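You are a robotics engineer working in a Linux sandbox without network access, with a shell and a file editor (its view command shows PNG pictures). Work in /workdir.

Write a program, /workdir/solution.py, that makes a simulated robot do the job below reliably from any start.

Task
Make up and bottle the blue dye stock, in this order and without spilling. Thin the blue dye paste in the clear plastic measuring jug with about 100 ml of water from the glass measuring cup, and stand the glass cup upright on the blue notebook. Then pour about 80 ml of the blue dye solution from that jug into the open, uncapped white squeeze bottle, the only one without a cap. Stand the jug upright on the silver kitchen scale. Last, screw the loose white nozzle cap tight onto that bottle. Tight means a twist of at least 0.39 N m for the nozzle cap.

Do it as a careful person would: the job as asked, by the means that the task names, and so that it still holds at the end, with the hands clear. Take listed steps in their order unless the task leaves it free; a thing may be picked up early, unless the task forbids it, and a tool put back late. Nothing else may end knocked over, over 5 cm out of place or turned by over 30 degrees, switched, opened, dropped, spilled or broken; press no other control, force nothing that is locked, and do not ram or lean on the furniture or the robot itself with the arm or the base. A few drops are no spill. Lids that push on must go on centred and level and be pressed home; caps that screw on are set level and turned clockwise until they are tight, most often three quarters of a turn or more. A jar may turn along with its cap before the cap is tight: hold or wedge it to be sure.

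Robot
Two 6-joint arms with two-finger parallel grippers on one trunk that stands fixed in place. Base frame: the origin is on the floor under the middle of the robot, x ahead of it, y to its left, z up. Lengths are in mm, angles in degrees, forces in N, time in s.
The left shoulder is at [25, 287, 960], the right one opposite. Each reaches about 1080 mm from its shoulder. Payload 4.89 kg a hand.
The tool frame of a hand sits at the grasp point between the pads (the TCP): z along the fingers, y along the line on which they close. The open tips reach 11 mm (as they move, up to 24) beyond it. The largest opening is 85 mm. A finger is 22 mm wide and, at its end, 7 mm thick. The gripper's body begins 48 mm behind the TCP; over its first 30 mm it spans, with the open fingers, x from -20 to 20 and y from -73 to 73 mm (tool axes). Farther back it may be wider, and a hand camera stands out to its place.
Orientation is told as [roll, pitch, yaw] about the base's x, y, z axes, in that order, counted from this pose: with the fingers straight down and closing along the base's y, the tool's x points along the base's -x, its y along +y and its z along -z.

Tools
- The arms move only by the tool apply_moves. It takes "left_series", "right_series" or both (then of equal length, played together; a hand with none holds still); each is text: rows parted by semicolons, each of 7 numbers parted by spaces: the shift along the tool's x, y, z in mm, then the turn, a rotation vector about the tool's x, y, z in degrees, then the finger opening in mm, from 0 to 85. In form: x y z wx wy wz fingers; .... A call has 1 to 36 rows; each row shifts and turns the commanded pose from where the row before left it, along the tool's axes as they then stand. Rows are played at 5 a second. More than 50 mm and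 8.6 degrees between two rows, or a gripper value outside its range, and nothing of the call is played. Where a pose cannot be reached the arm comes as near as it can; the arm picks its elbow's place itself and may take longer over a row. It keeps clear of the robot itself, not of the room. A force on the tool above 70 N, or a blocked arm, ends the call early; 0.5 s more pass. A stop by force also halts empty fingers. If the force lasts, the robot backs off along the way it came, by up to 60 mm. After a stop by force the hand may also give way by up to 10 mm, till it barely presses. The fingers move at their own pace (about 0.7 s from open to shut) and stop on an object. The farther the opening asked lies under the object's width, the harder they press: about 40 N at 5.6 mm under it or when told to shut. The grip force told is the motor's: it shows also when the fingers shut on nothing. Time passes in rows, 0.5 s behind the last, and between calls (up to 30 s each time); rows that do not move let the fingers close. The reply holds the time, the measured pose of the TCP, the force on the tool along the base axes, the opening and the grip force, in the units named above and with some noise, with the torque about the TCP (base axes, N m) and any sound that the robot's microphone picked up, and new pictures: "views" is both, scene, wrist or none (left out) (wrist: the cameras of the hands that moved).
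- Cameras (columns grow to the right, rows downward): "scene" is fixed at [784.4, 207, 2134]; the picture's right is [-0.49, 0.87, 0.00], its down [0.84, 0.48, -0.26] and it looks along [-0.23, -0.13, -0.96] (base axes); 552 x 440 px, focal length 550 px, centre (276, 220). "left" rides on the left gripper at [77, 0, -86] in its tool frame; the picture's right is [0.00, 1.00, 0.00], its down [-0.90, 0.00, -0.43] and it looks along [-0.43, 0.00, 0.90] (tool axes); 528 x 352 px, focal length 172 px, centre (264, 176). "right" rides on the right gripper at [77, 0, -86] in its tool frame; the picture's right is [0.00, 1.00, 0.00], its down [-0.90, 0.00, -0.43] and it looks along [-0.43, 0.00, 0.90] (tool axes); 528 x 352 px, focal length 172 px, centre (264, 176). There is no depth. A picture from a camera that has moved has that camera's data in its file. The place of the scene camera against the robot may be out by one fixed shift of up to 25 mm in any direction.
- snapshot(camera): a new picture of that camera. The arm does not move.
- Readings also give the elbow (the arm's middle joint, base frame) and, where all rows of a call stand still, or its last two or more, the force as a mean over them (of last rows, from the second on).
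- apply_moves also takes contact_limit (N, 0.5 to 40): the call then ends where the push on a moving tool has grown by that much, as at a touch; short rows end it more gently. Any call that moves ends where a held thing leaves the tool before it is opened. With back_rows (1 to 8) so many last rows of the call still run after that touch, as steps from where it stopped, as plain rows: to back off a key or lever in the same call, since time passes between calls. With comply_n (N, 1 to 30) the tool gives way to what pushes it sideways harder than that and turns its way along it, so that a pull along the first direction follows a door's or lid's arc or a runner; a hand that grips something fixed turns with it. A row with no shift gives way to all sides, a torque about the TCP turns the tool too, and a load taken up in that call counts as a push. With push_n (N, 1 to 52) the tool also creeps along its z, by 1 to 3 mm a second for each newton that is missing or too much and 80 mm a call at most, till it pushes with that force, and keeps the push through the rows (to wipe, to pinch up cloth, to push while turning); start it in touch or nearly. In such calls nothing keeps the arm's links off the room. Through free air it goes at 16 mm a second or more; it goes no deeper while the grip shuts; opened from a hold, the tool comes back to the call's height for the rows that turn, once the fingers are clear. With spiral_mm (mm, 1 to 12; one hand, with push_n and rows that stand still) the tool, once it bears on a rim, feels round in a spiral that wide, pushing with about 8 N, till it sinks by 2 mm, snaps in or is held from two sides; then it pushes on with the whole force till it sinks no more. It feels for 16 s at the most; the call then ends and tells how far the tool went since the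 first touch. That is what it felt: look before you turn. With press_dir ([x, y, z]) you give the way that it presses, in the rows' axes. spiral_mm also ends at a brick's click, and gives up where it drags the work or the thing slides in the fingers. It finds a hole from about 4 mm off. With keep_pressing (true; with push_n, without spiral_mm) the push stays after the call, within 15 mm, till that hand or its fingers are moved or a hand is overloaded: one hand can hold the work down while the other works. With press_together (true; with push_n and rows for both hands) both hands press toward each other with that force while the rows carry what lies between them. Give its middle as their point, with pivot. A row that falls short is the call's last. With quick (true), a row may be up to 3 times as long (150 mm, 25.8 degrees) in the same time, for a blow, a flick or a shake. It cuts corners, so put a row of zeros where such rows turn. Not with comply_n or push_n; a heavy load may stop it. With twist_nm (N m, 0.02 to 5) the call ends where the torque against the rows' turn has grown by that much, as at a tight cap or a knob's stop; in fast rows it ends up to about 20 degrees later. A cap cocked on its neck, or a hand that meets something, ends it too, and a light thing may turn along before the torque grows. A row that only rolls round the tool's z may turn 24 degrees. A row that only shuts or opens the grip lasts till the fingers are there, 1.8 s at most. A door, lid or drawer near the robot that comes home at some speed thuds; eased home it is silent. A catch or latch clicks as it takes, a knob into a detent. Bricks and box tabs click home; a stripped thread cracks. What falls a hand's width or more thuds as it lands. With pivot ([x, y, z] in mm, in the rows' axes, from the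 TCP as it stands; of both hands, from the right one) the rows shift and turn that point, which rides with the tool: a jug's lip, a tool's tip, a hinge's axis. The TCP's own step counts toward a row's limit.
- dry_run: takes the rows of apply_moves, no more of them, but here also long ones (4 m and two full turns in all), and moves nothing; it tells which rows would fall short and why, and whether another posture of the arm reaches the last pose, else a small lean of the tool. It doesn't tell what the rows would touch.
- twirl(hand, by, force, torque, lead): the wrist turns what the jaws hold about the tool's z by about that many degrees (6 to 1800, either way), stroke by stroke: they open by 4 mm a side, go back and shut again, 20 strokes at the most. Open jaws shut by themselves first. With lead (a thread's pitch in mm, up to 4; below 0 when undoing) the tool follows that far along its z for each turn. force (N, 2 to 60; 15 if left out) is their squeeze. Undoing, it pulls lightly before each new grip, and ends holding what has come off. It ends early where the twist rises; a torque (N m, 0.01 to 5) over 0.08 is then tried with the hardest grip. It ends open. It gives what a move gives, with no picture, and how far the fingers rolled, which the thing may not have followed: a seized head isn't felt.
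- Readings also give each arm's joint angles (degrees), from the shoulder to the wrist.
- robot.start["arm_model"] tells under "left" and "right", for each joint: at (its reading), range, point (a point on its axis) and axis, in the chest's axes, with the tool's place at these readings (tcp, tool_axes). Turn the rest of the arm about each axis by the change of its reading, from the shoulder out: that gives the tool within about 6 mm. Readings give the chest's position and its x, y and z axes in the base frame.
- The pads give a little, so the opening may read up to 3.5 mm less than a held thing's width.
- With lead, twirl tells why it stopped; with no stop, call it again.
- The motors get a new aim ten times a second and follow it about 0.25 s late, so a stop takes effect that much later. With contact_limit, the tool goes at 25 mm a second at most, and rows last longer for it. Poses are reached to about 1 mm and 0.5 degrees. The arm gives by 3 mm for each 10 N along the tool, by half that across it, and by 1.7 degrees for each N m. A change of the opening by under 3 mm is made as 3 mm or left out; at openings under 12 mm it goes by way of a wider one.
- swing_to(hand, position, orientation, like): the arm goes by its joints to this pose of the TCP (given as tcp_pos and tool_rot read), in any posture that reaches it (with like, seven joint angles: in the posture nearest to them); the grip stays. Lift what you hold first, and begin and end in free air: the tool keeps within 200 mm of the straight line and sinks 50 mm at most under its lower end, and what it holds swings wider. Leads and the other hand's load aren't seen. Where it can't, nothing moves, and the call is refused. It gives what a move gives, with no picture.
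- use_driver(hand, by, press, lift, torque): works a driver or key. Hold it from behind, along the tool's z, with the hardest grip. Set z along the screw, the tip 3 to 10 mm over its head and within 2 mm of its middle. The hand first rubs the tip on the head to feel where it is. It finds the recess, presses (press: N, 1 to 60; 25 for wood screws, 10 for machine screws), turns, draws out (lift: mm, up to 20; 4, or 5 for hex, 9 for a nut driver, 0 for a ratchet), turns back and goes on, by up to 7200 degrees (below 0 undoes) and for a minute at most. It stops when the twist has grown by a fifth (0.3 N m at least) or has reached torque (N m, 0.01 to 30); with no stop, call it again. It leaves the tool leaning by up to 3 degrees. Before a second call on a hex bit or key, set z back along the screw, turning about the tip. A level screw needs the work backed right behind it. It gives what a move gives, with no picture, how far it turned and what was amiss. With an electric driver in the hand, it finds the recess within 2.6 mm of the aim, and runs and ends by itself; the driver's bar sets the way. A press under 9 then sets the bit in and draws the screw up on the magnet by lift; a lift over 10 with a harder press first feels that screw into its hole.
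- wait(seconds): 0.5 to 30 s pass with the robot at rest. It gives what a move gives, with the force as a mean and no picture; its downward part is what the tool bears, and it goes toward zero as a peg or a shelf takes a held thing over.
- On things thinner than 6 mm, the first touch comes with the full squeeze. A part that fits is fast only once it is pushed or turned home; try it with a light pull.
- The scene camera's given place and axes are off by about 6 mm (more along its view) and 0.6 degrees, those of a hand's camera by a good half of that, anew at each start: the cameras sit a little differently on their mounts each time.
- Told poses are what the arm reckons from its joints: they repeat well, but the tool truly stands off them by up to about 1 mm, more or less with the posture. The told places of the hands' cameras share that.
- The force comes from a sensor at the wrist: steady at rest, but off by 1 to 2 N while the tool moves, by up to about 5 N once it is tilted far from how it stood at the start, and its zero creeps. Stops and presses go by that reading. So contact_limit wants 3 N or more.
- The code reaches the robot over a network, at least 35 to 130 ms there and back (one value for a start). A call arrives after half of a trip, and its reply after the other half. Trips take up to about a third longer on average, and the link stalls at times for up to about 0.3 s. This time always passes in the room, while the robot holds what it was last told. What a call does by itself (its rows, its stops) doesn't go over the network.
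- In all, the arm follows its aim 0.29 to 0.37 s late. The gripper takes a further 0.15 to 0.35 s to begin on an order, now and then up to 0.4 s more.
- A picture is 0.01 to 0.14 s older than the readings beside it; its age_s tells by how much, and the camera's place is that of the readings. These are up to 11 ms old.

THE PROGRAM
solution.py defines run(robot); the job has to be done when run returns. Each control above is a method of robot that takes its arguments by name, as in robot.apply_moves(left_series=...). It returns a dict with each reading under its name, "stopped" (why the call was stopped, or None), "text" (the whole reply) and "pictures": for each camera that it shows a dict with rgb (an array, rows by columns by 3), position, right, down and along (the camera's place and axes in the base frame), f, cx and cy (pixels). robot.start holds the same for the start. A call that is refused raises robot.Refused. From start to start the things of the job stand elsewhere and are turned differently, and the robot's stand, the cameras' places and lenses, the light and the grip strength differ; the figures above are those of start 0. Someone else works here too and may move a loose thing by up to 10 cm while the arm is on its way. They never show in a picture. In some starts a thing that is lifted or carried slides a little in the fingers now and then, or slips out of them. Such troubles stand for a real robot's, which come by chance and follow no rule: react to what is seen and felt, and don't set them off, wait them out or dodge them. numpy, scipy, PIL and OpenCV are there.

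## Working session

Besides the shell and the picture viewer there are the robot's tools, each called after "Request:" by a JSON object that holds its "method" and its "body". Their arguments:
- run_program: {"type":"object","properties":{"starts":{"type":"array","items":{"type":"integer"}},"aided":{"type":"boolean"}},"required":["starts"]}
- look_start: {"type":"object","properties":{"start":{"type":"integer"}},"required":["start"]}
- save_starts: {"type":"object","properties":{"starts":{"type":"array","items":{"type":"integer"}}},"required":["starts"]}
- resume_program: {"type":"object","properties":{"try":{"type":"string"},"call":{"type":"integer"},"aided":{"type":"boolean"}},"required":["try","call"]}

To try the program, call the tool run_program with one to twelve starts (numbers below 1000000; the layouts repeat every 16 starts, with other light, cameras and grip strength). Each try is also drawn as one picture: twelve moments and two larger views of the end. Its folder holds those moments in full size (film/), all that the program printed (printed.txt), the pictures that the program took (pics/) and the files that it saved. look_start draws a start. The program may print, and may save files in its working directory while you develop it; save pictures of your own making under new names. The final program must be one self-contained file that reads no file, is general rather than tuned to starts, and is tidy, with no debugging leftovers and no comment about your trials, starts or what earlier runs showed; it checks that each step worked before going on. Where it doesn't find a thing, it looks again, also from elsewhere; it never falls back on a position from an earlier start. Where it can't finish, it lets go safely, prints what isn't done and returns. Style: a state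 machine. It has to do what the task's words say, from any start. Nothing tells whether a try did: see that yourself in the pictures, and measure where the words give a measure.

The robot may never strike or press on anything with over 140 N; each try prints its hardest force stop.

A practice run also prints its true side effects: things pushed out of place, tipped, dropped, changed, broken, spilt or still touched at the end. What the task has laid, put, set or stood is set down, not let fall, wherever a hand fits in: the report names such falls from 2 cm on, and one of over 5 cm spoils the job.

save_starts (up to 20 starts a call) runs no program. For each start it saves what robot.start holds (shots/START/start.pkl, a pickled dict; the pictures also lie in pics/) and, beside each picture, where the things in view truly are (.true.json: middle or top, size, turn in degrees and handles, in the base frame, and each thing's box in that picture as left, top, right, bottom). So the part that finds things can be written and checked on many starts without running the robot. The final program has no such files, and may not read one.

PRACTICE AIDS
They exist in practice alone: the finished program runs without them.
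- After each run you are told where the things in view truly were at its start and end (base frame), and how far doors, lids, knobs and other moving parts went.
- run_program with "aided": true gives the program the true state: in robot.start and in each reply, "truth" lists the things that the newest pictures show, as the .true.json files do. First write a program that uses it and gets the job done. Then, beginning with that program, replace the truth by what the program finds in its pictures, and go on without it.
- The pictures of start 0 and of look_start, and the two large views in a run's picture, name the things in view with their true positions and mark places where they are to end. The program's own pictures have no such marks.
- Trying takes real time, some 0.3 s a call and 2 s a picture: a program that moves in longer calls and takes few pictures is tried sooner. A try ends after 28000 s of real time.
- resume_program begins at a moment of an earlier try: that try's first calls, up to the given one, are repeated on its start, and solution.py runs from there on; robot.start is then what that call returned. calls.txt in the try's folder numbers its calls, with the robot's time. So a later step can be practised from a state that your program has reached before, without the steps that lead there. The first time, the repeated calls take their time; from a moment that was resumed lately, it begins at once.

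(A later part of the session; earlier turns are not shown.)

View /workdir/dev/a.png

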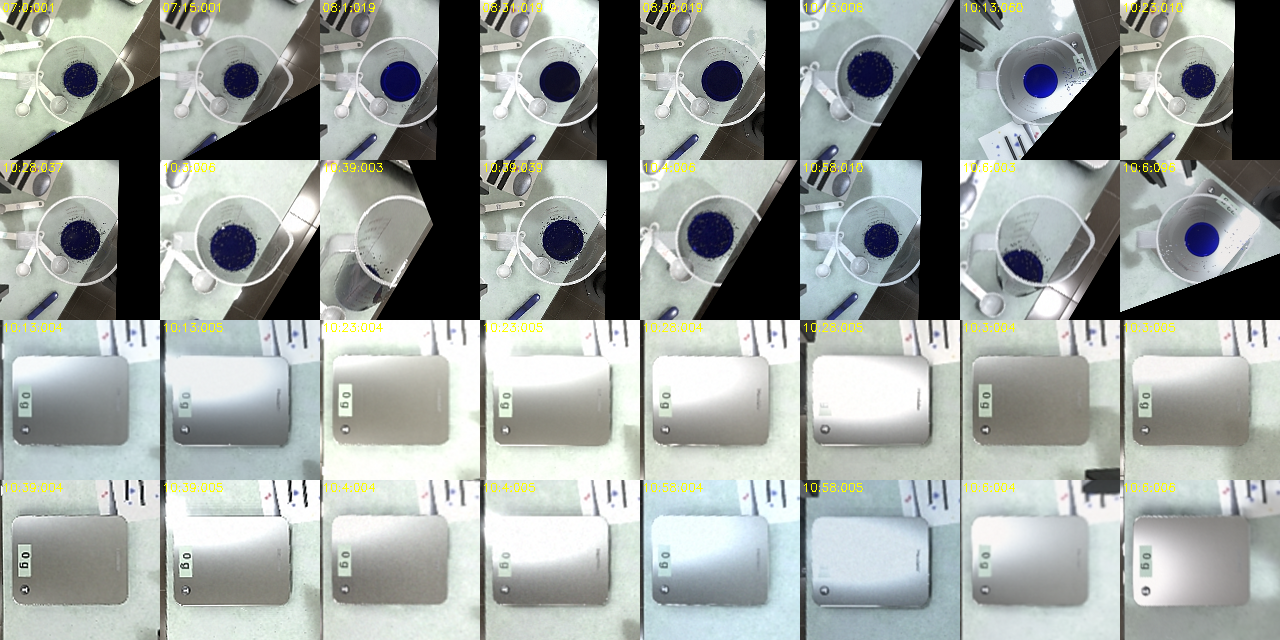

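View /workdir/dev/b.png

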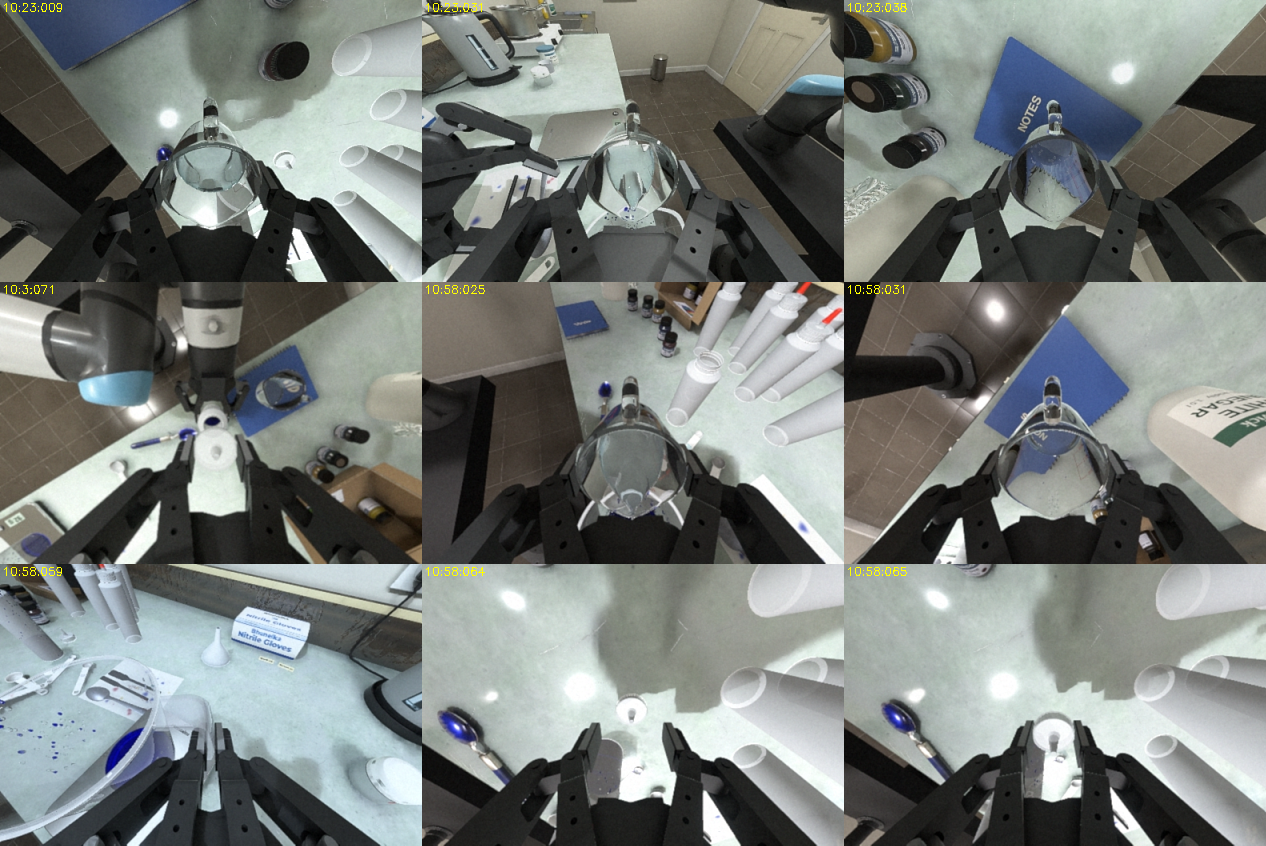

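```bash
cd /workdir && wc -l src/*.py dev/*.py && cat src/a_core.py
```

```text
   500 src/a_core.py
   149 src/b_vision.py
   526 src/c_task.py
    22 dev/aided.py
    54 dev/ba.py
    98 dev/base.py
    15 dev/calib.py
    14 dev/crop.py
    43 dev/d.py
    66 dev/fake.py
    43 dev/fing.py
    47 dev/fing2.py
    24 dev/kin.py
    13 dev/lg.py
    95 dev/logger.py
    17 dev/mont.py
    35 dev/p1.py
    22 dev/p2.py
    43 dev/p3.py
    35 dev/p4.py
    41 dev/p5.py
    13 dev/show.py
    24 dev/u.py
  1939 total
"""Thin the blue dye paste, bottle 80 ml of it and cap the bottle.

Lengths are in mm, angles in degrees, volumes in ml.  A pose is a 4 x 4 matrix in the base frame.
The frame of a vessel lies in the middle of its bottom, with z up its axis and x toward its spout.
"""
import copy
import itertools
import math
from collections import Counter, namedtuple

import cv2
import numpy as np
from numpy.linalg import inv, norm
from scipy import ndimage
from scipy.optimize import least_squares
from scipy.spatial.transform import Rotation

COUNTER = 900.0         # height of the work top
CLUTTER = 62.0          # low things that are not looked for stay under this height
FREE_AHEAD = 350.0      # nothing stands nearer to the robot than this
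WATER_ML = 100.0
DYE_ML = 80.0
PASTE_ML = 27.0
CAP_TORQUE = 0.55       # N m, with a margin over the 0.39 that counts as tight
HANDS = ("left", "right")


class Trouble(Exception):
    """A step did not work out."""


class Dropped(Trouble):
    """The thing in the hand has left it."""


# ---------------------------------------------------------------- geometry

def vec(*values):
    return np.array(values, float)


def heading(angle):
    return vec(math.cos(math.radians(angle)), math.sin(math.radians(angle)), 0)


def pose_of(position=(0, 0, 0), rotation=np.eye(3)):
    pose = np.eye(4)
    pose[:3, :3], pose[:3, 3] = rotation, position
    return pose


def shift(x, y, z):
    return pose_of((x, y, z))


def turn(axis, angle):
    return pose_of(rotation=Rotation.from_euler(axis, angle, degrees=True).as_matrix())


def nudge(step):
    """The pose for a shift (first three numbers) and a rotation vector (last three)."""
    return pose_of(step[:3], Rotation.from_rotvec(step[3:6], degrees=True).as_matrix())


def step_between(a, b):
    """The shift and rotation vector that lead from pose a to pose b, in the axes of a."""
    delta = inv(a) @ b
    return np.r_[delta[:3, 3], Rotation.from_matrix(delta[:3, :3]).as_rotvec(degrees=True)]


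def standing(x, y, yaw=0.0, z=COUNTER):
    return shift(x, y, z) @ turn("z", yaw)


def raised(pose, by):
    return shift(0, 0, by) @ pose


def place(pose, points):
    return np.asarray(points, float) @ pose[:3, :3].T + pose[:3, 3]


def yaw_of(pose):
    return math.degrees(math.atan2(pose[1, 0], pose[0, 0]))


def tilt_of(pose):
    return math.degrees(math.acos(min(1.0, pose[2, 2])))


def wrap(angle):
    return (angle + 180.0) % 360.0 - 180.0


def apart(a, b):
    """Level distance between two poses."""
    return norm(a[:2, 3] - b[:2, 3])


def ring(radius, z, angles):
    a = np.radians(angles)
    return np.column_stack(np.broadcast_arrays(radius * np.cos(a), radius * np.sin(a), z))


def blend(a, b, fractions):
    """Poses on the straight line from a to b.  The turn about the vertical is kept apart from the
    rest of the rotation, so that a thing that is upright at both ends stays upright in between."""
    t = np.asarray(fractions, float)[:, None]
    quat = Rotation.from_matrix(b[:3, :3] @ a[:3, :3].T).as_quat()
    twist = wrap(2 * math.degrees(math.atan2(quat[2], quat[3])))
    swing = Rotation.from_matrix((turn("z", -twist) @ b)[:3, :3] @ a[:3, :3].T).as_rotvec()
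    spin = Rotation.from_rotvec(t * vec(0, 0, twist), degrees=True) * Rotation.from_rotvec(t * swing)
    poses = np.tile(np.eye(4), (len(t), 1, 1))
    poses[:, :3, :3] = spin.as_matrix() @ a[:3, :3]
    poses[:, :3, 3] = a[:3, 3] + t * (b[:3, 3] - a[:3, 3])
    return poses


def line(a, b):
    """A path of closely spaced poses from a to b."""
    step = step_between(a, b)
    return blend(a, b, np.linspace(0, 1, 2 + int(max(norm(step[:3]) / 12, norm(step[3:]) / 5))))


DOWN = turn("y", 180)   # fingers straight down, closing along y


# ---------------------------------------------------------------- the arms

SHOULDER = vec(60, 420, 960)    # on the first joint's axis of the left arm; the right one is its mirror image
UPPER_ARM, FOREARM, WRIST_OFFSET, WRIST_LINK, TOOL_LENGTH = 425.0, 392.0, 134.0, 100.0, 242.0
JOINT_RANGE = np.array([[-100, 100], [-60, 105], [9, 158], [-60, 267], [14, 166], [-171, 171]], float)
UP = vec(0, 0, 1)


def posture(hand, poses):
    """Joint angles (NaN where out of reach) and centres of spheres along the arm, for tool poses."""
    side = vec(1, 1 if hand == "left" else -1, 1)
    x, z, tcp = (poses[:, :3, k] * side for k in (0, 2, 3))
    wrist = tcp - TOOL_LENGTH * z - SHOULDER
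    with np.errstate(invalid="ignore"):
        pan = np.arctan2(wrist[:, 1], wrist[:, 0]) + np.arcsin(WRIST_OFFSET / np.hypot(*wrist[:, :2].T))
        out = np.column_stack([np.cos(pan), np.sin(pan), 0 * pan])
        across = np.cross(UP, out)
        pitch = np.arctan2(-(z * out).sum(1), -z[:, 2])
        link = np.cos(pitch)[:, None] * out - np.sin(pitch)[:, None] * UP
        end = wrist + WRIST_OFFSET * across - WRIST_LINK * link
        reach, height = (end * out).sum(1), end[:, 2]
        bend = np.arccos((reach ** 2 + height ** 2 - UPPER_ARM ** 2 - FOREARM ** 2) / (2 * UPPER_ARM * FOREARM))
        lift = np.arctan2(reach, height) - np.arctan2(FOREARM * np.sin(bend), UPPER_ARM + FOREARM * np.cos(bend))
        joints = np.degrees(np.column_stack([
            -pan, lift, bend, lift + bend - pitch, np.arccos(-(z * across).sum(1)),
            np.arctan2((x * np.cross(z, link)).sum(1), -(x * link).sum(1))]))
    elbow = UPPER_ARM * (np.sin(lift)[:, None] * out + np.cos(lift)[:, None] * UP)
    centres = [elbow + t * (end - elbow) for t in np.linspace(0, 1, 7)]
    centres += [end - d * across for d in (70, 140)] + [wrist - 50 * link]
    centres += [t * elbow - 138 * across for t in (0.5, 0.75, 1.0)]
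    return joints, (np.stack(centres, 1) + SHOULDER) * side


ARM_RADII = vec(70, 55, 50, 50, 50, 50, 55, 52, 55, 50, 65, 65, 75)


def slack(joints):
    """Per pose, how many degrees the tightest joint is from its limit; negative where out of reach."""
    room = np.minimum(joints - JOINT_RANGE[:, 0], JOINT_RANGE[:, 1] - joints).min(1)
    return np.nan_to_num(room, nan=-99.0)


def fingertip(opening):
    """How far the fingertips reach beyond the TCP."""
    return 24.0 - 13.0 * (opening / 85.0) ** 2.4


def hand_spheres(opening):
    """The gripper with its camera as spheres (x, y, z, radius) in the tool frame."""
    tip, half, share = fingertip(opening), opening / 2, opening / 85.0
    knuckle, crank = vec(half + 21, tip - 53), vec(50 + 7 * share, -65 - 22 * share)
    spheres = [(80, 0, -98, 28), (52, 0, -118, 18), (0, 0, -105, 39), (0, 0, -135, 40), (0, 0, -170, 44),
               (0, 0, -205, 46), (0, 0, -245, 54)]
    for x, y in itertools.product((-1, 1), repeat=2):
        spheres += [(4 * x, y * (half + 7), tip - back, 8) for back in (8, 20, 32)]
        spheres += [(8 * x, y * r, z, 13) for r, z in (knuckle, (knuckle + crank) / 2, crank)]
        spheres += [(8 * x, 18 * y, -70, 24)]
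    return np.array(spheres, float)


# ---------------------------------------------------------------- the things

# outside: height, radii of rim and foot, reach of spout and handle;
# inside: height of the floor, radius at height 0, its growth with height, reach of the edge that pours
Vessel = namedtuple("Vessel", "height rim foot lip handle floor bore taper weir")
CUP = Vessel(86.0, 39.5, 32.0, 46.0, 66.0, 5.0, 29.0, 0.085, 39.0)
JUG = Vessel(112.0, 55.5, 40.0, 66.0, 91.0, 2.0, 38.3, 0.122, 62.0)
BOTTLE_RADIUS, BOTTLE_SHOULDER, BOTTLE_HEIGHT, NECK_RADIUS = 25.5, 140.0, 161.0, 17.0
CAPPED_HEIGHT = 188.0
CAP_RADIUS, CAP_SKIRT, CAP_HEIGHT = 19.0, 12.0, 34.0
NOTEBOOK_SIZE, NOTEBOOK_HEIGHT = (155.0, 210.0), 13.0
SCALE_SIZE, SCALE_HEIGHT = (220.0, 170.0), 18.0


def filled(vessel, level):
    """The volume in an upright vessel up to a level."""
    low, high = (vessel.bore + vessel.taper * z for z in (vessel.floor, level))
    return math.pi * (high ** 3 - low ** 3) / (3000 * vessel.taper)


def holds(vessel, tilt):
    """The most that stays in a vessel that is tilted toward its spout."""
    z, lean = np.arange(vessel.floor + 0.5, vessel.height), math.radians(tilt)
    radius = vessel.bore + vessel.taper * z
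    shore = np.clip((vessel.weir - ((vessel.height - z) * math.cos(lean) + 2.5) / math.sin(lean)) / radius, -1, 1)
    return (radius ** 2 * (np.arccos(shore) - shore * np.sqrt(1 - shore ** 2))).sum() / 1000


def vessel_spheres(vessel):
    """The wall, spout and handle of a vessel as small spheres in its own frame."""
    size, parts = 6.0, []
    for t in np.linspace(0, 1, 7):
        radius = vessel.foot + t * (vessel.rim - vessel.foot) - size + 1
        z = size - 1 + t * (vessel.height - 2 * size + 2)
        parts.append(ring(radius, z, np.arange(0, 360, 20)))
        parts.append([(radius + t * (vessel.lip - vessel.rim - 2), 0, z), (size - vessel.handle, 0, max(z, 30))])
    centres = np.vstack(parts)
    return np.column_stack([centres, np.full(len(centres), size)])


CAP_SPHERES = np.array([(*p, 7.0) for p in ring(CAP_RADIUS - 6, 6, np.arange(0, 360, 45))])


def post(centre, radius, top):
    """An upright cylinder that stands on the counter: x, y, radius, height of its top."""
    return centre[0], centre[1], radius, top


def vessel_posts(vessel, pose):
    top = pose[2, 3] + vessel.height
    handle, spout = place(pose, [(15 - vessel.handle, 0, 0), (vessel.lip - 14, 0, 0)])
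    return [post(pose[:3, 3], vessel.rim, top), post(handle, 17, top), post(spout, 15, top)]


def bottle_posts(pose, height=BOTTLE_HEIGHT):
    return [post(pose[:3, 3], BOTTLE_RADIUS, COUNTER + BOTTLE_SHOULDER + 3),
            post(pose[:3, 3], CAP_RADIUS, COUNTER + height)]


def gap_to_posts(centres, radii, posts):
    """Per pose, the least distance of spheres (centres: poses x spheres x 3) from posts."""
    gap, (x, y, z) = np.full(centres.shape[:2], np.inf, "f"), np.moveaxis(centres, 2, 0).astype("f", order="C")
    for post_x, post_y, radius, top in np.float32(posts):
        level, above = np.sqrt((x - post_x) ** 2 + (y - post_y) ** 2) - radius, z - top
        outside = np.sqrt(np.maximum(level, 0) ** 2 + np.maximum(above, 0) ** 2)
        gap = np.minimum(gap, outside + np.minimum(np.maximum(level, above), 0))
    return np.minimum((gap - radii).min(1), 500)


def gap_to_spheres(centres, radii, others):
    """Per pose, the least distance of spheres from other spheres (rows of x, y, z, radius)."""
    gap, (x, y, z) = np.full(centres.shape[:2], np.inf, "f"), np.moveaxis(centres, 2, 0).astype("f", order="C")
    low, high = centres.min((0, 1)) - 150, centres.max((0, 1)) + 150
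    others = np.float32(others[((others[:, :3].T + others[:, 3]).T > low).all(1) & ((others[:, :3].T - others[:, 3]).T < high).all(1)])
    for group in np.array_split(others, 1 + len(others) * gap.size // 100000):
        a, b, c, radius = group.T[..., None, None]
        gap = np.minimum(gap, (np.sqrt((x - a) ** 2 + (y - b) ** 2 + (z - c) ** 2) - radius).min(0, initial=500))
    return (gap - radii).min(1)


# ---------------------------------------------------------------- moving

BRISK, CARRY, GENTLE = (45.0, 8.0), (18.0, 4.5), (8.0, 2.5)     # mm and degrees a row
# grasp: the tool's pose in the thing's frame; width: of the thing there; opening: of the fingers around it
Load = namedtuple("Load", "name spheres grasp width opening")


def segment(a, b):
    return np.linspace(a, b, 2 + int(norm(b - a) / 12))


def find_way(start, goal, free, tries=300):
    """The corners of a way from start to goal, or None.  Two trees grow toward each other
    from the ends; free tells how many points at the beginning of a segment can be passed."""
    def passable(a, b):
        return free(segment(a, b)) == len(segment(a, b))

    def straightened(corners):
        points = np.vstack([segment(a, b)[:-1:2] for a, b in zip(corners, corners[1:])] + [corners[-1]])
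        kept = [0]
        while kept[-1] < len(points) - 1:
            later = range(len(points) - 1, kept[-1] + 1, -1)
            kept.append(next((i for i in later if passable(points[kept[-1]], points[i])), kept[-1] + 1))
        return list(points[kept])

    if passable(start, goal):
        return [start, goal]
    random, trees = np.random.default_rng(0), ([[start]], [[goal]])
    for attempt in range(tries):
        aim = start + random.choice([0, 0.25, 0.5, 0.75, 1]) * (goal - start)
        aim, branches = aim + random.normal(0, random.choice([40, 90, 160]), len(aim)), [None, None]
        for side in (attempt % 2, 1 - attempt % 2):
            branch = min(trees[side], key=lambda branch: norm(branch[-1] - aim))
            points = segment(branch[-1], aim)
            count = free(points)
            if count == len(points) or count > 2:
                branch = branch + [points[-1 if count == len(points) else count - 2]]
                trees[side].append(branch)
            branches[side], aim = branch, branch[-1]
        if count == len(points):
            return straightened(straightened(branches[0] + branches[1][-2::-1])[::-1])[::-1]
    return None


class Arm:
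    """One arm: its readings, what it holds, and motion that keeps clear of the known things."""

    def __init__(self, cell, hand):
        self.cell, self.hand = cell, hand
        self.order = 85.0       # the opening asked of the fingers
        self.spread = None      # the opening with which the fingers came in around a thing, while they are there
        self.load = None

    def reading(self, name):
        return np.array(self.cell.readings[f"{self.hand}_{name}"], float)

    @property
    def pose(self):
        rotation = Rotation.from_euler("xyz", self.reading("tool_rot"), degrees=True).as_matrix()
        return pose_of(self.reading("tcp_pos"), rotation) @ DOWN

    @property
    def opening(self):
        return float(np.clip(self.reading("grip_width"), 0, 85))

    @property
    def joints(self):
        return np.delete(self.reading("joint angles"), 2)

    @property
    def other(self):
        return next(arm for arm in self.cell.arms.values() if arm is not self)

    @property
    def held_pose(self):
        return self.pose @ inv(self.load.grasp)

    def body(self, poses, opening=None, load=None):
        """Centres and radii of the spheres of hand, load and arm at tool poses."""
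        load = load or self.load
        spheres = hand_spheres(opening or (load.width if load else self.opening))
        if load:
            spheres = np.vstack([spheres, np.c_[place(inv(load.grasp), load.spheres[:, :3]), load.spheres[:, 3]]])
        links = np.nan_to_num(posture(self.hand, poses)[1], nan=5000.0)
        centres = spheres[:, :3] @ poses[:, :3, :3].transpose(0, 2, 1) + poses[:, None, :3, 3]
        return np.concatenate([centres, links], 1), np.r_[spheres[:, 3], ARM_RADII]

    def spheres(self, poses=None, load=None):
        """The room that the arm takes up now, or along some poses, as rows of x, y, z, radius."""
        centres, radii = self.body(self.pose[None] if poses is None else poses, load=load)
        return np.column_stack([centres.reshape(-1, 3), np.tile(radii, len(centres))])

    def gaps(self, poses, opening=None, load=None, ignore=(), floor=COUNTER + CLUTTER, avoid=None):
        """Per pose, three clearances: from things, from a floor level, and from the other arm (or from
        the spheres in avoid), which gets a wider berth."""
        centres, radii = self.body(poses, opening, load)
        avoid = self.other.spheres() if avoid is None else avoid
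        lowest = np.where(centres[..., 0] + radii > FREE_AHEAD, centres[..., 2] - radii, 2000.0).min(1)
        return np.column_stack([gap_to_posts(centres, radii, self.cell.obstacles(ignore)), lowest - floor + 20,
                                gap_to_spheres(centres, radii, avoid) - 10])

    def strain(self, poses, **clearance):
        """Per pose, a cost for being near the joints' limits or near things; infinite if impossible."""
        room = slack(posture(self.hand, poses)[0])
        gap = np.full(len(poses), -1.0)
        if (room > 1).any():
            gap[room > 1] = self.gaps(poses[room > 1], **clearance).min(1)
        cost = 2 * np.maximum(0, 18 - room) + np.maximum(0, 35 - gap) + 6 * np.maximum(0, 12 - gap)
        return np.where(gap > 2, cost, np.inf)

    def effort(self, poses):
        """Per pose, a cost for the joints' way there."""
        return np.nan_to_num(np.abs(posture(self.hand, poses)[0] - self.joints)).sum(1) / 20

    def play(self, rows, **options):
        """Play rows of shifts and turns; returns why the call was stopped, or None."""
        series = "; ".join(" ".join(f"{v:.3f}" for v in (*row, self.order)) for row in rows)
        stopped = self.cell.call("apply_moves", **{f"{self.hand}_series": series}, **options)["stopped"]
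        if self.load and ("left the tool" in (stopped or "") or self.opening < self.load.width - 6):
            name, pose, self.load = self.load.name, self.held_pose, None
            self.cell.things[name] = standing(*pose[:2, 3], yaw_of(pose))
            raise Dropped(f"the {name} slipped out of the {self.hand} hand")
        return stopped

    def follow(self, path, speed=BRISK, touch=None):
        """Go along a path with a soft start and stop.  With touch (N) the move may end at a contact,
        and the result tells whether it did."""
        path = np.concatenate([self.pose[None], path])
        turns = Rotation.from_matrix(path[:-1, :3, :3].transpose(0, 2, 1) @ path[1:, :3, :3]).magnitude()
        lengths = np.maximum(norm(np.diff(path[:, :3, 3], axis=0), axis=1) / speed[0], np.degrees(turns) / speed[1])
        along = np.r_[0, np.cumsum(lengths + 1e-6)]
        ends = np.linspace(0, along[-1], 1 + math.ceil(along[-1] / 32))
        for begin, end in zip(ends, ends[1:]):
            count = math.ceil(end - begin) + (3 if end - begin > 1 else 1)
            ramp = np.minimum(1, (np.minimum(np.arange(count), np.arange(count)[::-1]) + 1) / 3)
            index = np.interp(begin + (end - begin) * np.cumsum(ramp) / ramp.sum(), along, np.arange(len(path)))
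            whole = np.minimum(index.astype(int), len(path) - 2)
            poses = [self.pose] + [blend(path[i], path[i + 1], [t])[0] for i, t in zip(whole, index - whole)]
            rows = np.array([step_between(a, b) for a, b in zip(poses, poses[1:])])
            rows /= np.maximum(1, np.maximum(norm(rows[:, :3], axis=1) / 49.5, norm(rows[:, 3:], axis=1) / 8.5))[:, None]
            stopped = self.play(rows, **({"contact_limit": touch} if touch else {}))
            if stopped and touch:
                return True
            if stopped:
                raise Trouble(f"the {self.hand} arm was stopped: {stopped}")
            if norm(self.pose[:3, 3] - poses[-1][:3, 3]) > 20:
                raise Trouble(f"the {self.hand} arm fell short of its path")
        return False

    def move(self, goal, speed=BRISK, touch=None):
        return self.follow(line(self.pose, goal)[1:], speed, touch)

    def settle(self, goal, tolerance=0.6):
        """Take out what is left of the distance to a goal."""
        for _ in range(2):
            step = step_between(self.pose, goal)
            if norm(step[:3]) < tolerance and norm(step[3:]) < tolerance / 2:
                break
            self.move(goal, GENTLE)

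    def roll_to(self, angle):
        """Turn the last joint alone; a higher angle leaves more room for turning clockwise."""
        by = (self.joints[5] if self.hand == "left" else -self.joints[5]) - angle
        self.follow(np.array([self.pose @ turn("z", a) for a in np.linspace(0, by, 30)[1:]]))

    def grip(self, opening):
        self.order = opening
        self.play(np.zeros((3, 6)))

    def let_go(self):
        """Open the fingers and draw them out the way they came in, as far as the arm's reach allows."""
        if self.load:
            self.cell.things[self.load.name], self.load = self.held_pose, None
        self.grip(self.spread)
        self.spread = None
        way = line(self.pose, self.pose @ shift(0, 0, -70))
        self.follow(way[np.cumprod(slack(posture(self.hand, way)[0]) > 1) > 0], CARRY)

    def plan(self, goal, **clearance):
        """The straight legs of a way to a goal with room to spare, or None.  Near its ends the way
        may be as close to things as the ends themselves are.  It is sought among points of five
        numbers: the position, an extra turn about the vertical, and the share of the turn to the goal."""
        ends = np.array([self.pose, goal])
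        room, end_gaps = slack(posture(self.hand, ends)[0]), self.gaps(ends, **clearance)
        if room[1] <= 0 or end_gaps[1].min() < 0:
            return None
        scale = vec(1, 1, 1, 2.4, 2.4 * norm(step_between(*ends)[3:]) + 1)

        def poses_at(points):
            points = points / scale
            poses = blend(*ends, points[:, 4].clip(0, 1))
            poses[:, :3, :3] = Rotation.from_rotvec(points[:, 3:4] * UP, degrees=True).as_matrix() @ poses[:, :3, :3]
            poses[:, :3, 3] = points[:, :3]
            return poses

        def free(points):
            poses = poses_at(points)
            joints = posture(self.hand, poses)[0]
            distance = norm(poses[:, None, :3, 3] - ends[:, :3, 3], axis=2)
            smooth = np.abs(np.diff(joints, axis=0, prepend=joints[:1])).max(1) < 30
            count = np.cumprod(smooth & (slack(joints) > np.minimum(4, (room - 1.5 + 0.03 * distance).min(1)))).sum()
            wanted = np.minimum(margin, (end_gaps - 1.5 + margin / 150 * distance[:count, :, None]).min(1))
            return count and np.cumprod((self.gaps(poses[:count], **clearance) >= wanted).all(1)).sum()

        def roll_on_way_to(point):
            return np.nansum(np.abs(np.diff(posture(self.hand, poses_at(segment(first, point)))[0][:, 5])))

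        first = vec(*ends[0, :3, 3], 0, 0)
        last = min((vec(*goal[:3, 3], extra, 1) * scale for extra in (0, 360, -360)), key=roll_on_way_to)
        for margin in (22.0, 9.0):
            corners = find_way(first, last, free)
            if corners:
                return [poses_at(segment(a, b)) for a, b in zip(corners, corners[1:])]
        return None

    def travel(self, goals, **clearance):
        """Go to the first of some goals to which a clear way is found, and return it."""
        for goal in goals:
            legs = self.plan(goal, **clearance)
            if legs:
                for leg in legs:
                    self.follow(leg[1:], CARRY if self.load else BRISK)
                return goal
        raise Trouble(f"no clear way for the {self.hand} arm")

    def park(self):
        """Withdraw the hand to the robot's side of the counter."""
        side = 1 if self.hand == "left" else -1
        rests = [standing(x, side * y, z=z) @ DOWN for x, y, z in ((360, 400, 1200), (400, 300, 1260))]
        if min(apart(self.pose, rest) for rest in rests) > 10:
            self.travel(rests)
        if self.order < 85 and not self.load:
            self.grip(85)
```

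```bash
cd /workdir && cat src/b_vision.py
```

```text
# ---------------------------------------------------------------- pictures

CAMERA = vec(77, 0, -86)    # in the tool frame
NOMINAL_MOUNT = shift(*CAMERA) @ turn("y", -25.47) @ turn("z", 90)


class Picture:
    """A picture with its camera, whose axes are right, down and along the view.  Its layers hold the
    logarithms of brightness and of colour ratios, and NaN where something is in the way."""

    def __init__(self, shot, pose):
        self.pose, self.focal, self.centre = pose, shot["f"], vec(shot["cx"], shot["cy"]) - 0.5
        red, green, blue = np.moveaxis(cv2.GaussianBlur(np.float32(shot["rgb"]), (0, 0), 0.6) + 16, 2, 0)
        self.layers = {"bright": np.log((red + green + blue) / 3), "blue": np.log(2 * blue / (red + green)),
                       "white": np.log((red + blue) / (2 * green)), "red": np.log(2 * red / (green + blue))}

    @property
    def eye(self):
        return self.pose[:3, 3]

    def project(self, points):
        local = (points - self.eye) @ self.pose[:3, :3]
        return self.centre + self.focal * local[..., :2] / np.maximum(local[..., 2:], 1.0)

    def sample(self, layer, pixels):
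        """The values of a layer at rows of pixel positions."""
        return cv2.remap(self.layers[layer], np.float32(pixels), None, cv2.INTER_LINEAR, borderValue=math.nan)

    def hide(self, centres, radii):
        """Blank out what spheres may cover."""
        mask, depths = np.zeros(self.layers["bright"].shape, np.uint8), (centres - self.eye) @ self.pose[:3, 2]
        for pixel, radius, depth in zip(self.project(centres), radii, depths):
            if depth > 1.5 * radius:
                cv2.circle(mask, [int(v) for v in pixel], round(1.1 * self.focal * radius / depth), 1, -1)
        for layer in self.layers.values():
            layer[mask > 0] = np.nan


# A curve on a thing, and what a layer shows across it.  The taps weigh three samples: to the right of
# the curve, on it and to its left, width (mm) apart; a ring that runs anticlockwise has its inside to the left.
Curve = namedtuple("Curve", "points taps layer width weight signed", defaults=("bright", 0.0, 1.0, True))
MORE_INSIDE, LESS_INSIDE, RIDGE, GROOVE = (-1, 0, 1), (1, 0, -1), (-0.5, 1, -0.5), (0.5, -1, 0.5)
CLEAR = {"bright": 0.08, "blue": 0.08, "white": 0.02, "red": 0.15}      # what counts as a clear contrast


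def match(picture, curves, poses):
    """For each pose, how well the curves show in the picture (up to 1), and which share of them is in view."""
    total, seen = np.zeros((2, len(poses)))
    for curve in curves:
        points = curve.points @ poses[:, :3, :3].transpose(0, 2, 1) + poses[:, None, :3, 3]
        pixels = picture.project(points)
        normals = np.gradient(pixels, axis=1)[..., ::-1] * (1, -1)
        spacing = np.maximum(1.2, curve.width * picture.focal / norm(points - picture.eye, axis=2, keepdims=True))
        normals *= spacing / (norm(normals, axis=2, keepdims=True) + 1e-9)
        contrast = sum(tap * picture.sample(curve.layer, pixels + side * normals)
                       for side, tap in zip((-1, 0, 1), curve.taps) if tap)
        contrast = contrast / (np.abs(contrast) + CLEAR[curve.layer])
        total += curve.weight * np.nan_to_num(contrast if curve.signed else 1.25 * np.abs(contrast) - 0.25).mean(1)
        seen += curve.weight * np.isfinite(contrast).mean(1)
    weight = sum(curve.weight for curve in curves)
    return total / weight, seen / weight


def nudges(steps):
    poses = np.tile(np.eye(4), (len(steps), 1, 1))
    poses[:, :3, :3], poses[:, :3, 3] = Rotation.from_rotvec(steps[:, 3:], degrees=True).as_matrix(), steps[:, :3]
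    return poses


def climb(score, pose, spread, stiffness=0.0):
    """The pose with the highest score near a pose, and that score.  It is shifted and turned in its own
    axes by about the spread (six numbers); the stiffness draws it back toward where it began."""
    random, free = np.random.default_rng(0), np.flatnonzero(spread)
    mean, cover = np.zeros(len(free)), np.eye(len(free))
    for _ in range(4 + 3 * len(free)):
        draws = mean + random.standard_normal((60 * len(free), len(free))) @ np.linalg.cholesky(cover).T
        steps = np.zeros((len(draws), 6))
        steps[:, free] = draws
        poses = pose @ nudges(steps * spread)
        scores = score(poses) - stiffness * (draws ** 2).sum(1)
        best = draws[np.argsort(-scores)[:6 * len(free)]]
        mean, cover = best.mean(0), 0.15 * cover + (best - best.mean(0)).T @ (best - best.mean(0)) / len(best)
    return poses[scores.argmax()], scores.max()


def stroke(a, b, count=8):
    return np.linspace(a, b, count)


def finger_curves():
    """Outlines of the open gripper against a bright ground, in the tool frame."""
    lines = [stroke((8.64, 48.5, 11.67), (8.64, 43.6, 11.67), 6), stroke((5.6, 42.63, 11.67), (-7.5, 42.63, 11.67)),
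             stroke((-10.54, 42.63, 8.7), (-10.54, 42.63, -23), 16), stroke((11.05, 14.5, -47.88), (11.05, 8.8, -47.88)),
             stroke((11.05, 6.8, -48.15), (11.05, 1.5, -49.57), 6)]
    return [Curve(points * (1, side, 1), taps, weight=len(points))
            for points in lines for side, taps in ((1, LESS_INSIDE), (-1, MORE_INSIDE))]


def true_mount(pictures):
    """Where the camera sits on the hand, from the outline of the open fingers in its pictures."""
    mean = copy.copy(pictures[0])
    mean.pose, mean.layers = np.eye(4), {"bright": np.mean([np.exp(p.layers["bright"] / 2) for p in pictures], 0) / 60}
    curves, mount = finger_curves(), NOMINAL_MOUNT
    for spread in (vec(5, 5, 5, 0, 0, 0), vec(1.5, 1.5, 1.5, 0.3, 0.3, 0.3)):
        mount = climb(lambda mounts: match(mean, curves, inv(mounts))[0], mount, spread, 0.001)[0]
    return mount


# ---------------------------------------------------------------- levels

BOTTLE_BORE, BOTTLE_FLOOR = 24.0, 2.0


def facing(picture, pose):
    """The heading from a thing toward the camera, in the thing's frame."""
    x, y, _ = place(inv(pose), picture.eye)
    return math.degrees(math.atan2(y, x))


def jug_content(picture, pose):
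    """The volume in the standing jug, from the height of the far edge of the blue surface."""
    heights = np.arange(-6, 70, 0.5)
    angles = facing(picture, pose) + np.arange(120, 241, 4)
    points = np.array([ring(JUG.bore + JUG.taper * h, h, angles) for h in heights])
    pixels = picture.project(place(pose, points))
    profile = np.median(picture.sample("blue", pixels), axis=1)
    drop = -ndimage.gaussian_filter1d(profile, 3, order=1)
    return filled(JUG, heights[drop.argmax()])


def bottle_content(picture, pose):
    """The volume in the bottle.  Through its near wall show three zones: the side of the liquid,
    its paler top, and the empty part; the level is the one that tells them apart best."""
    heights, angles = np.arange(0, BOTTLE_SHOULDER - 10, 0.5), facing(picture, pose) + np.arange(-50, 51, 4)
    points = np.array([ring(BOTTLE_BORE, h, angles) for h in heights])
    blue = picture.sample("blue", picture.project(place(pose, points)))
    blue -= np.median(blue[-80:], axis=0)
    sight = points - place(inv(pose), picture.eye)
    chord = -2 * (sight[..., :2] * points[..., :2]).sum(2) / (sight[..., :2] ** 2).sum(2)
    leaves = points[..., 2] + chord * sight[..., 2]     # the height at which each sight line meets the far wall
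    best = (0.0, 0.0, 0.0)
    for level in heights[12:160]:
        side, wall = (points[..., 2] < level) & (points[..., 2] > 3), leaves > level
        zones = [blue[side], blue[(points[..., 2] >= level) & ~wall], blue[wall]]
        explained = sum(zone.sum() ** 2 / max(len(zone), 1) for zone in zones)
        best = max(best, (explained, level, zones[0].mean()))
    return math.pi * BOTTLE_BORE ** 2 * (best[1] - BOTTLE_FLOOR) / 1000 if best[2] > 0.08 else 0.0
```

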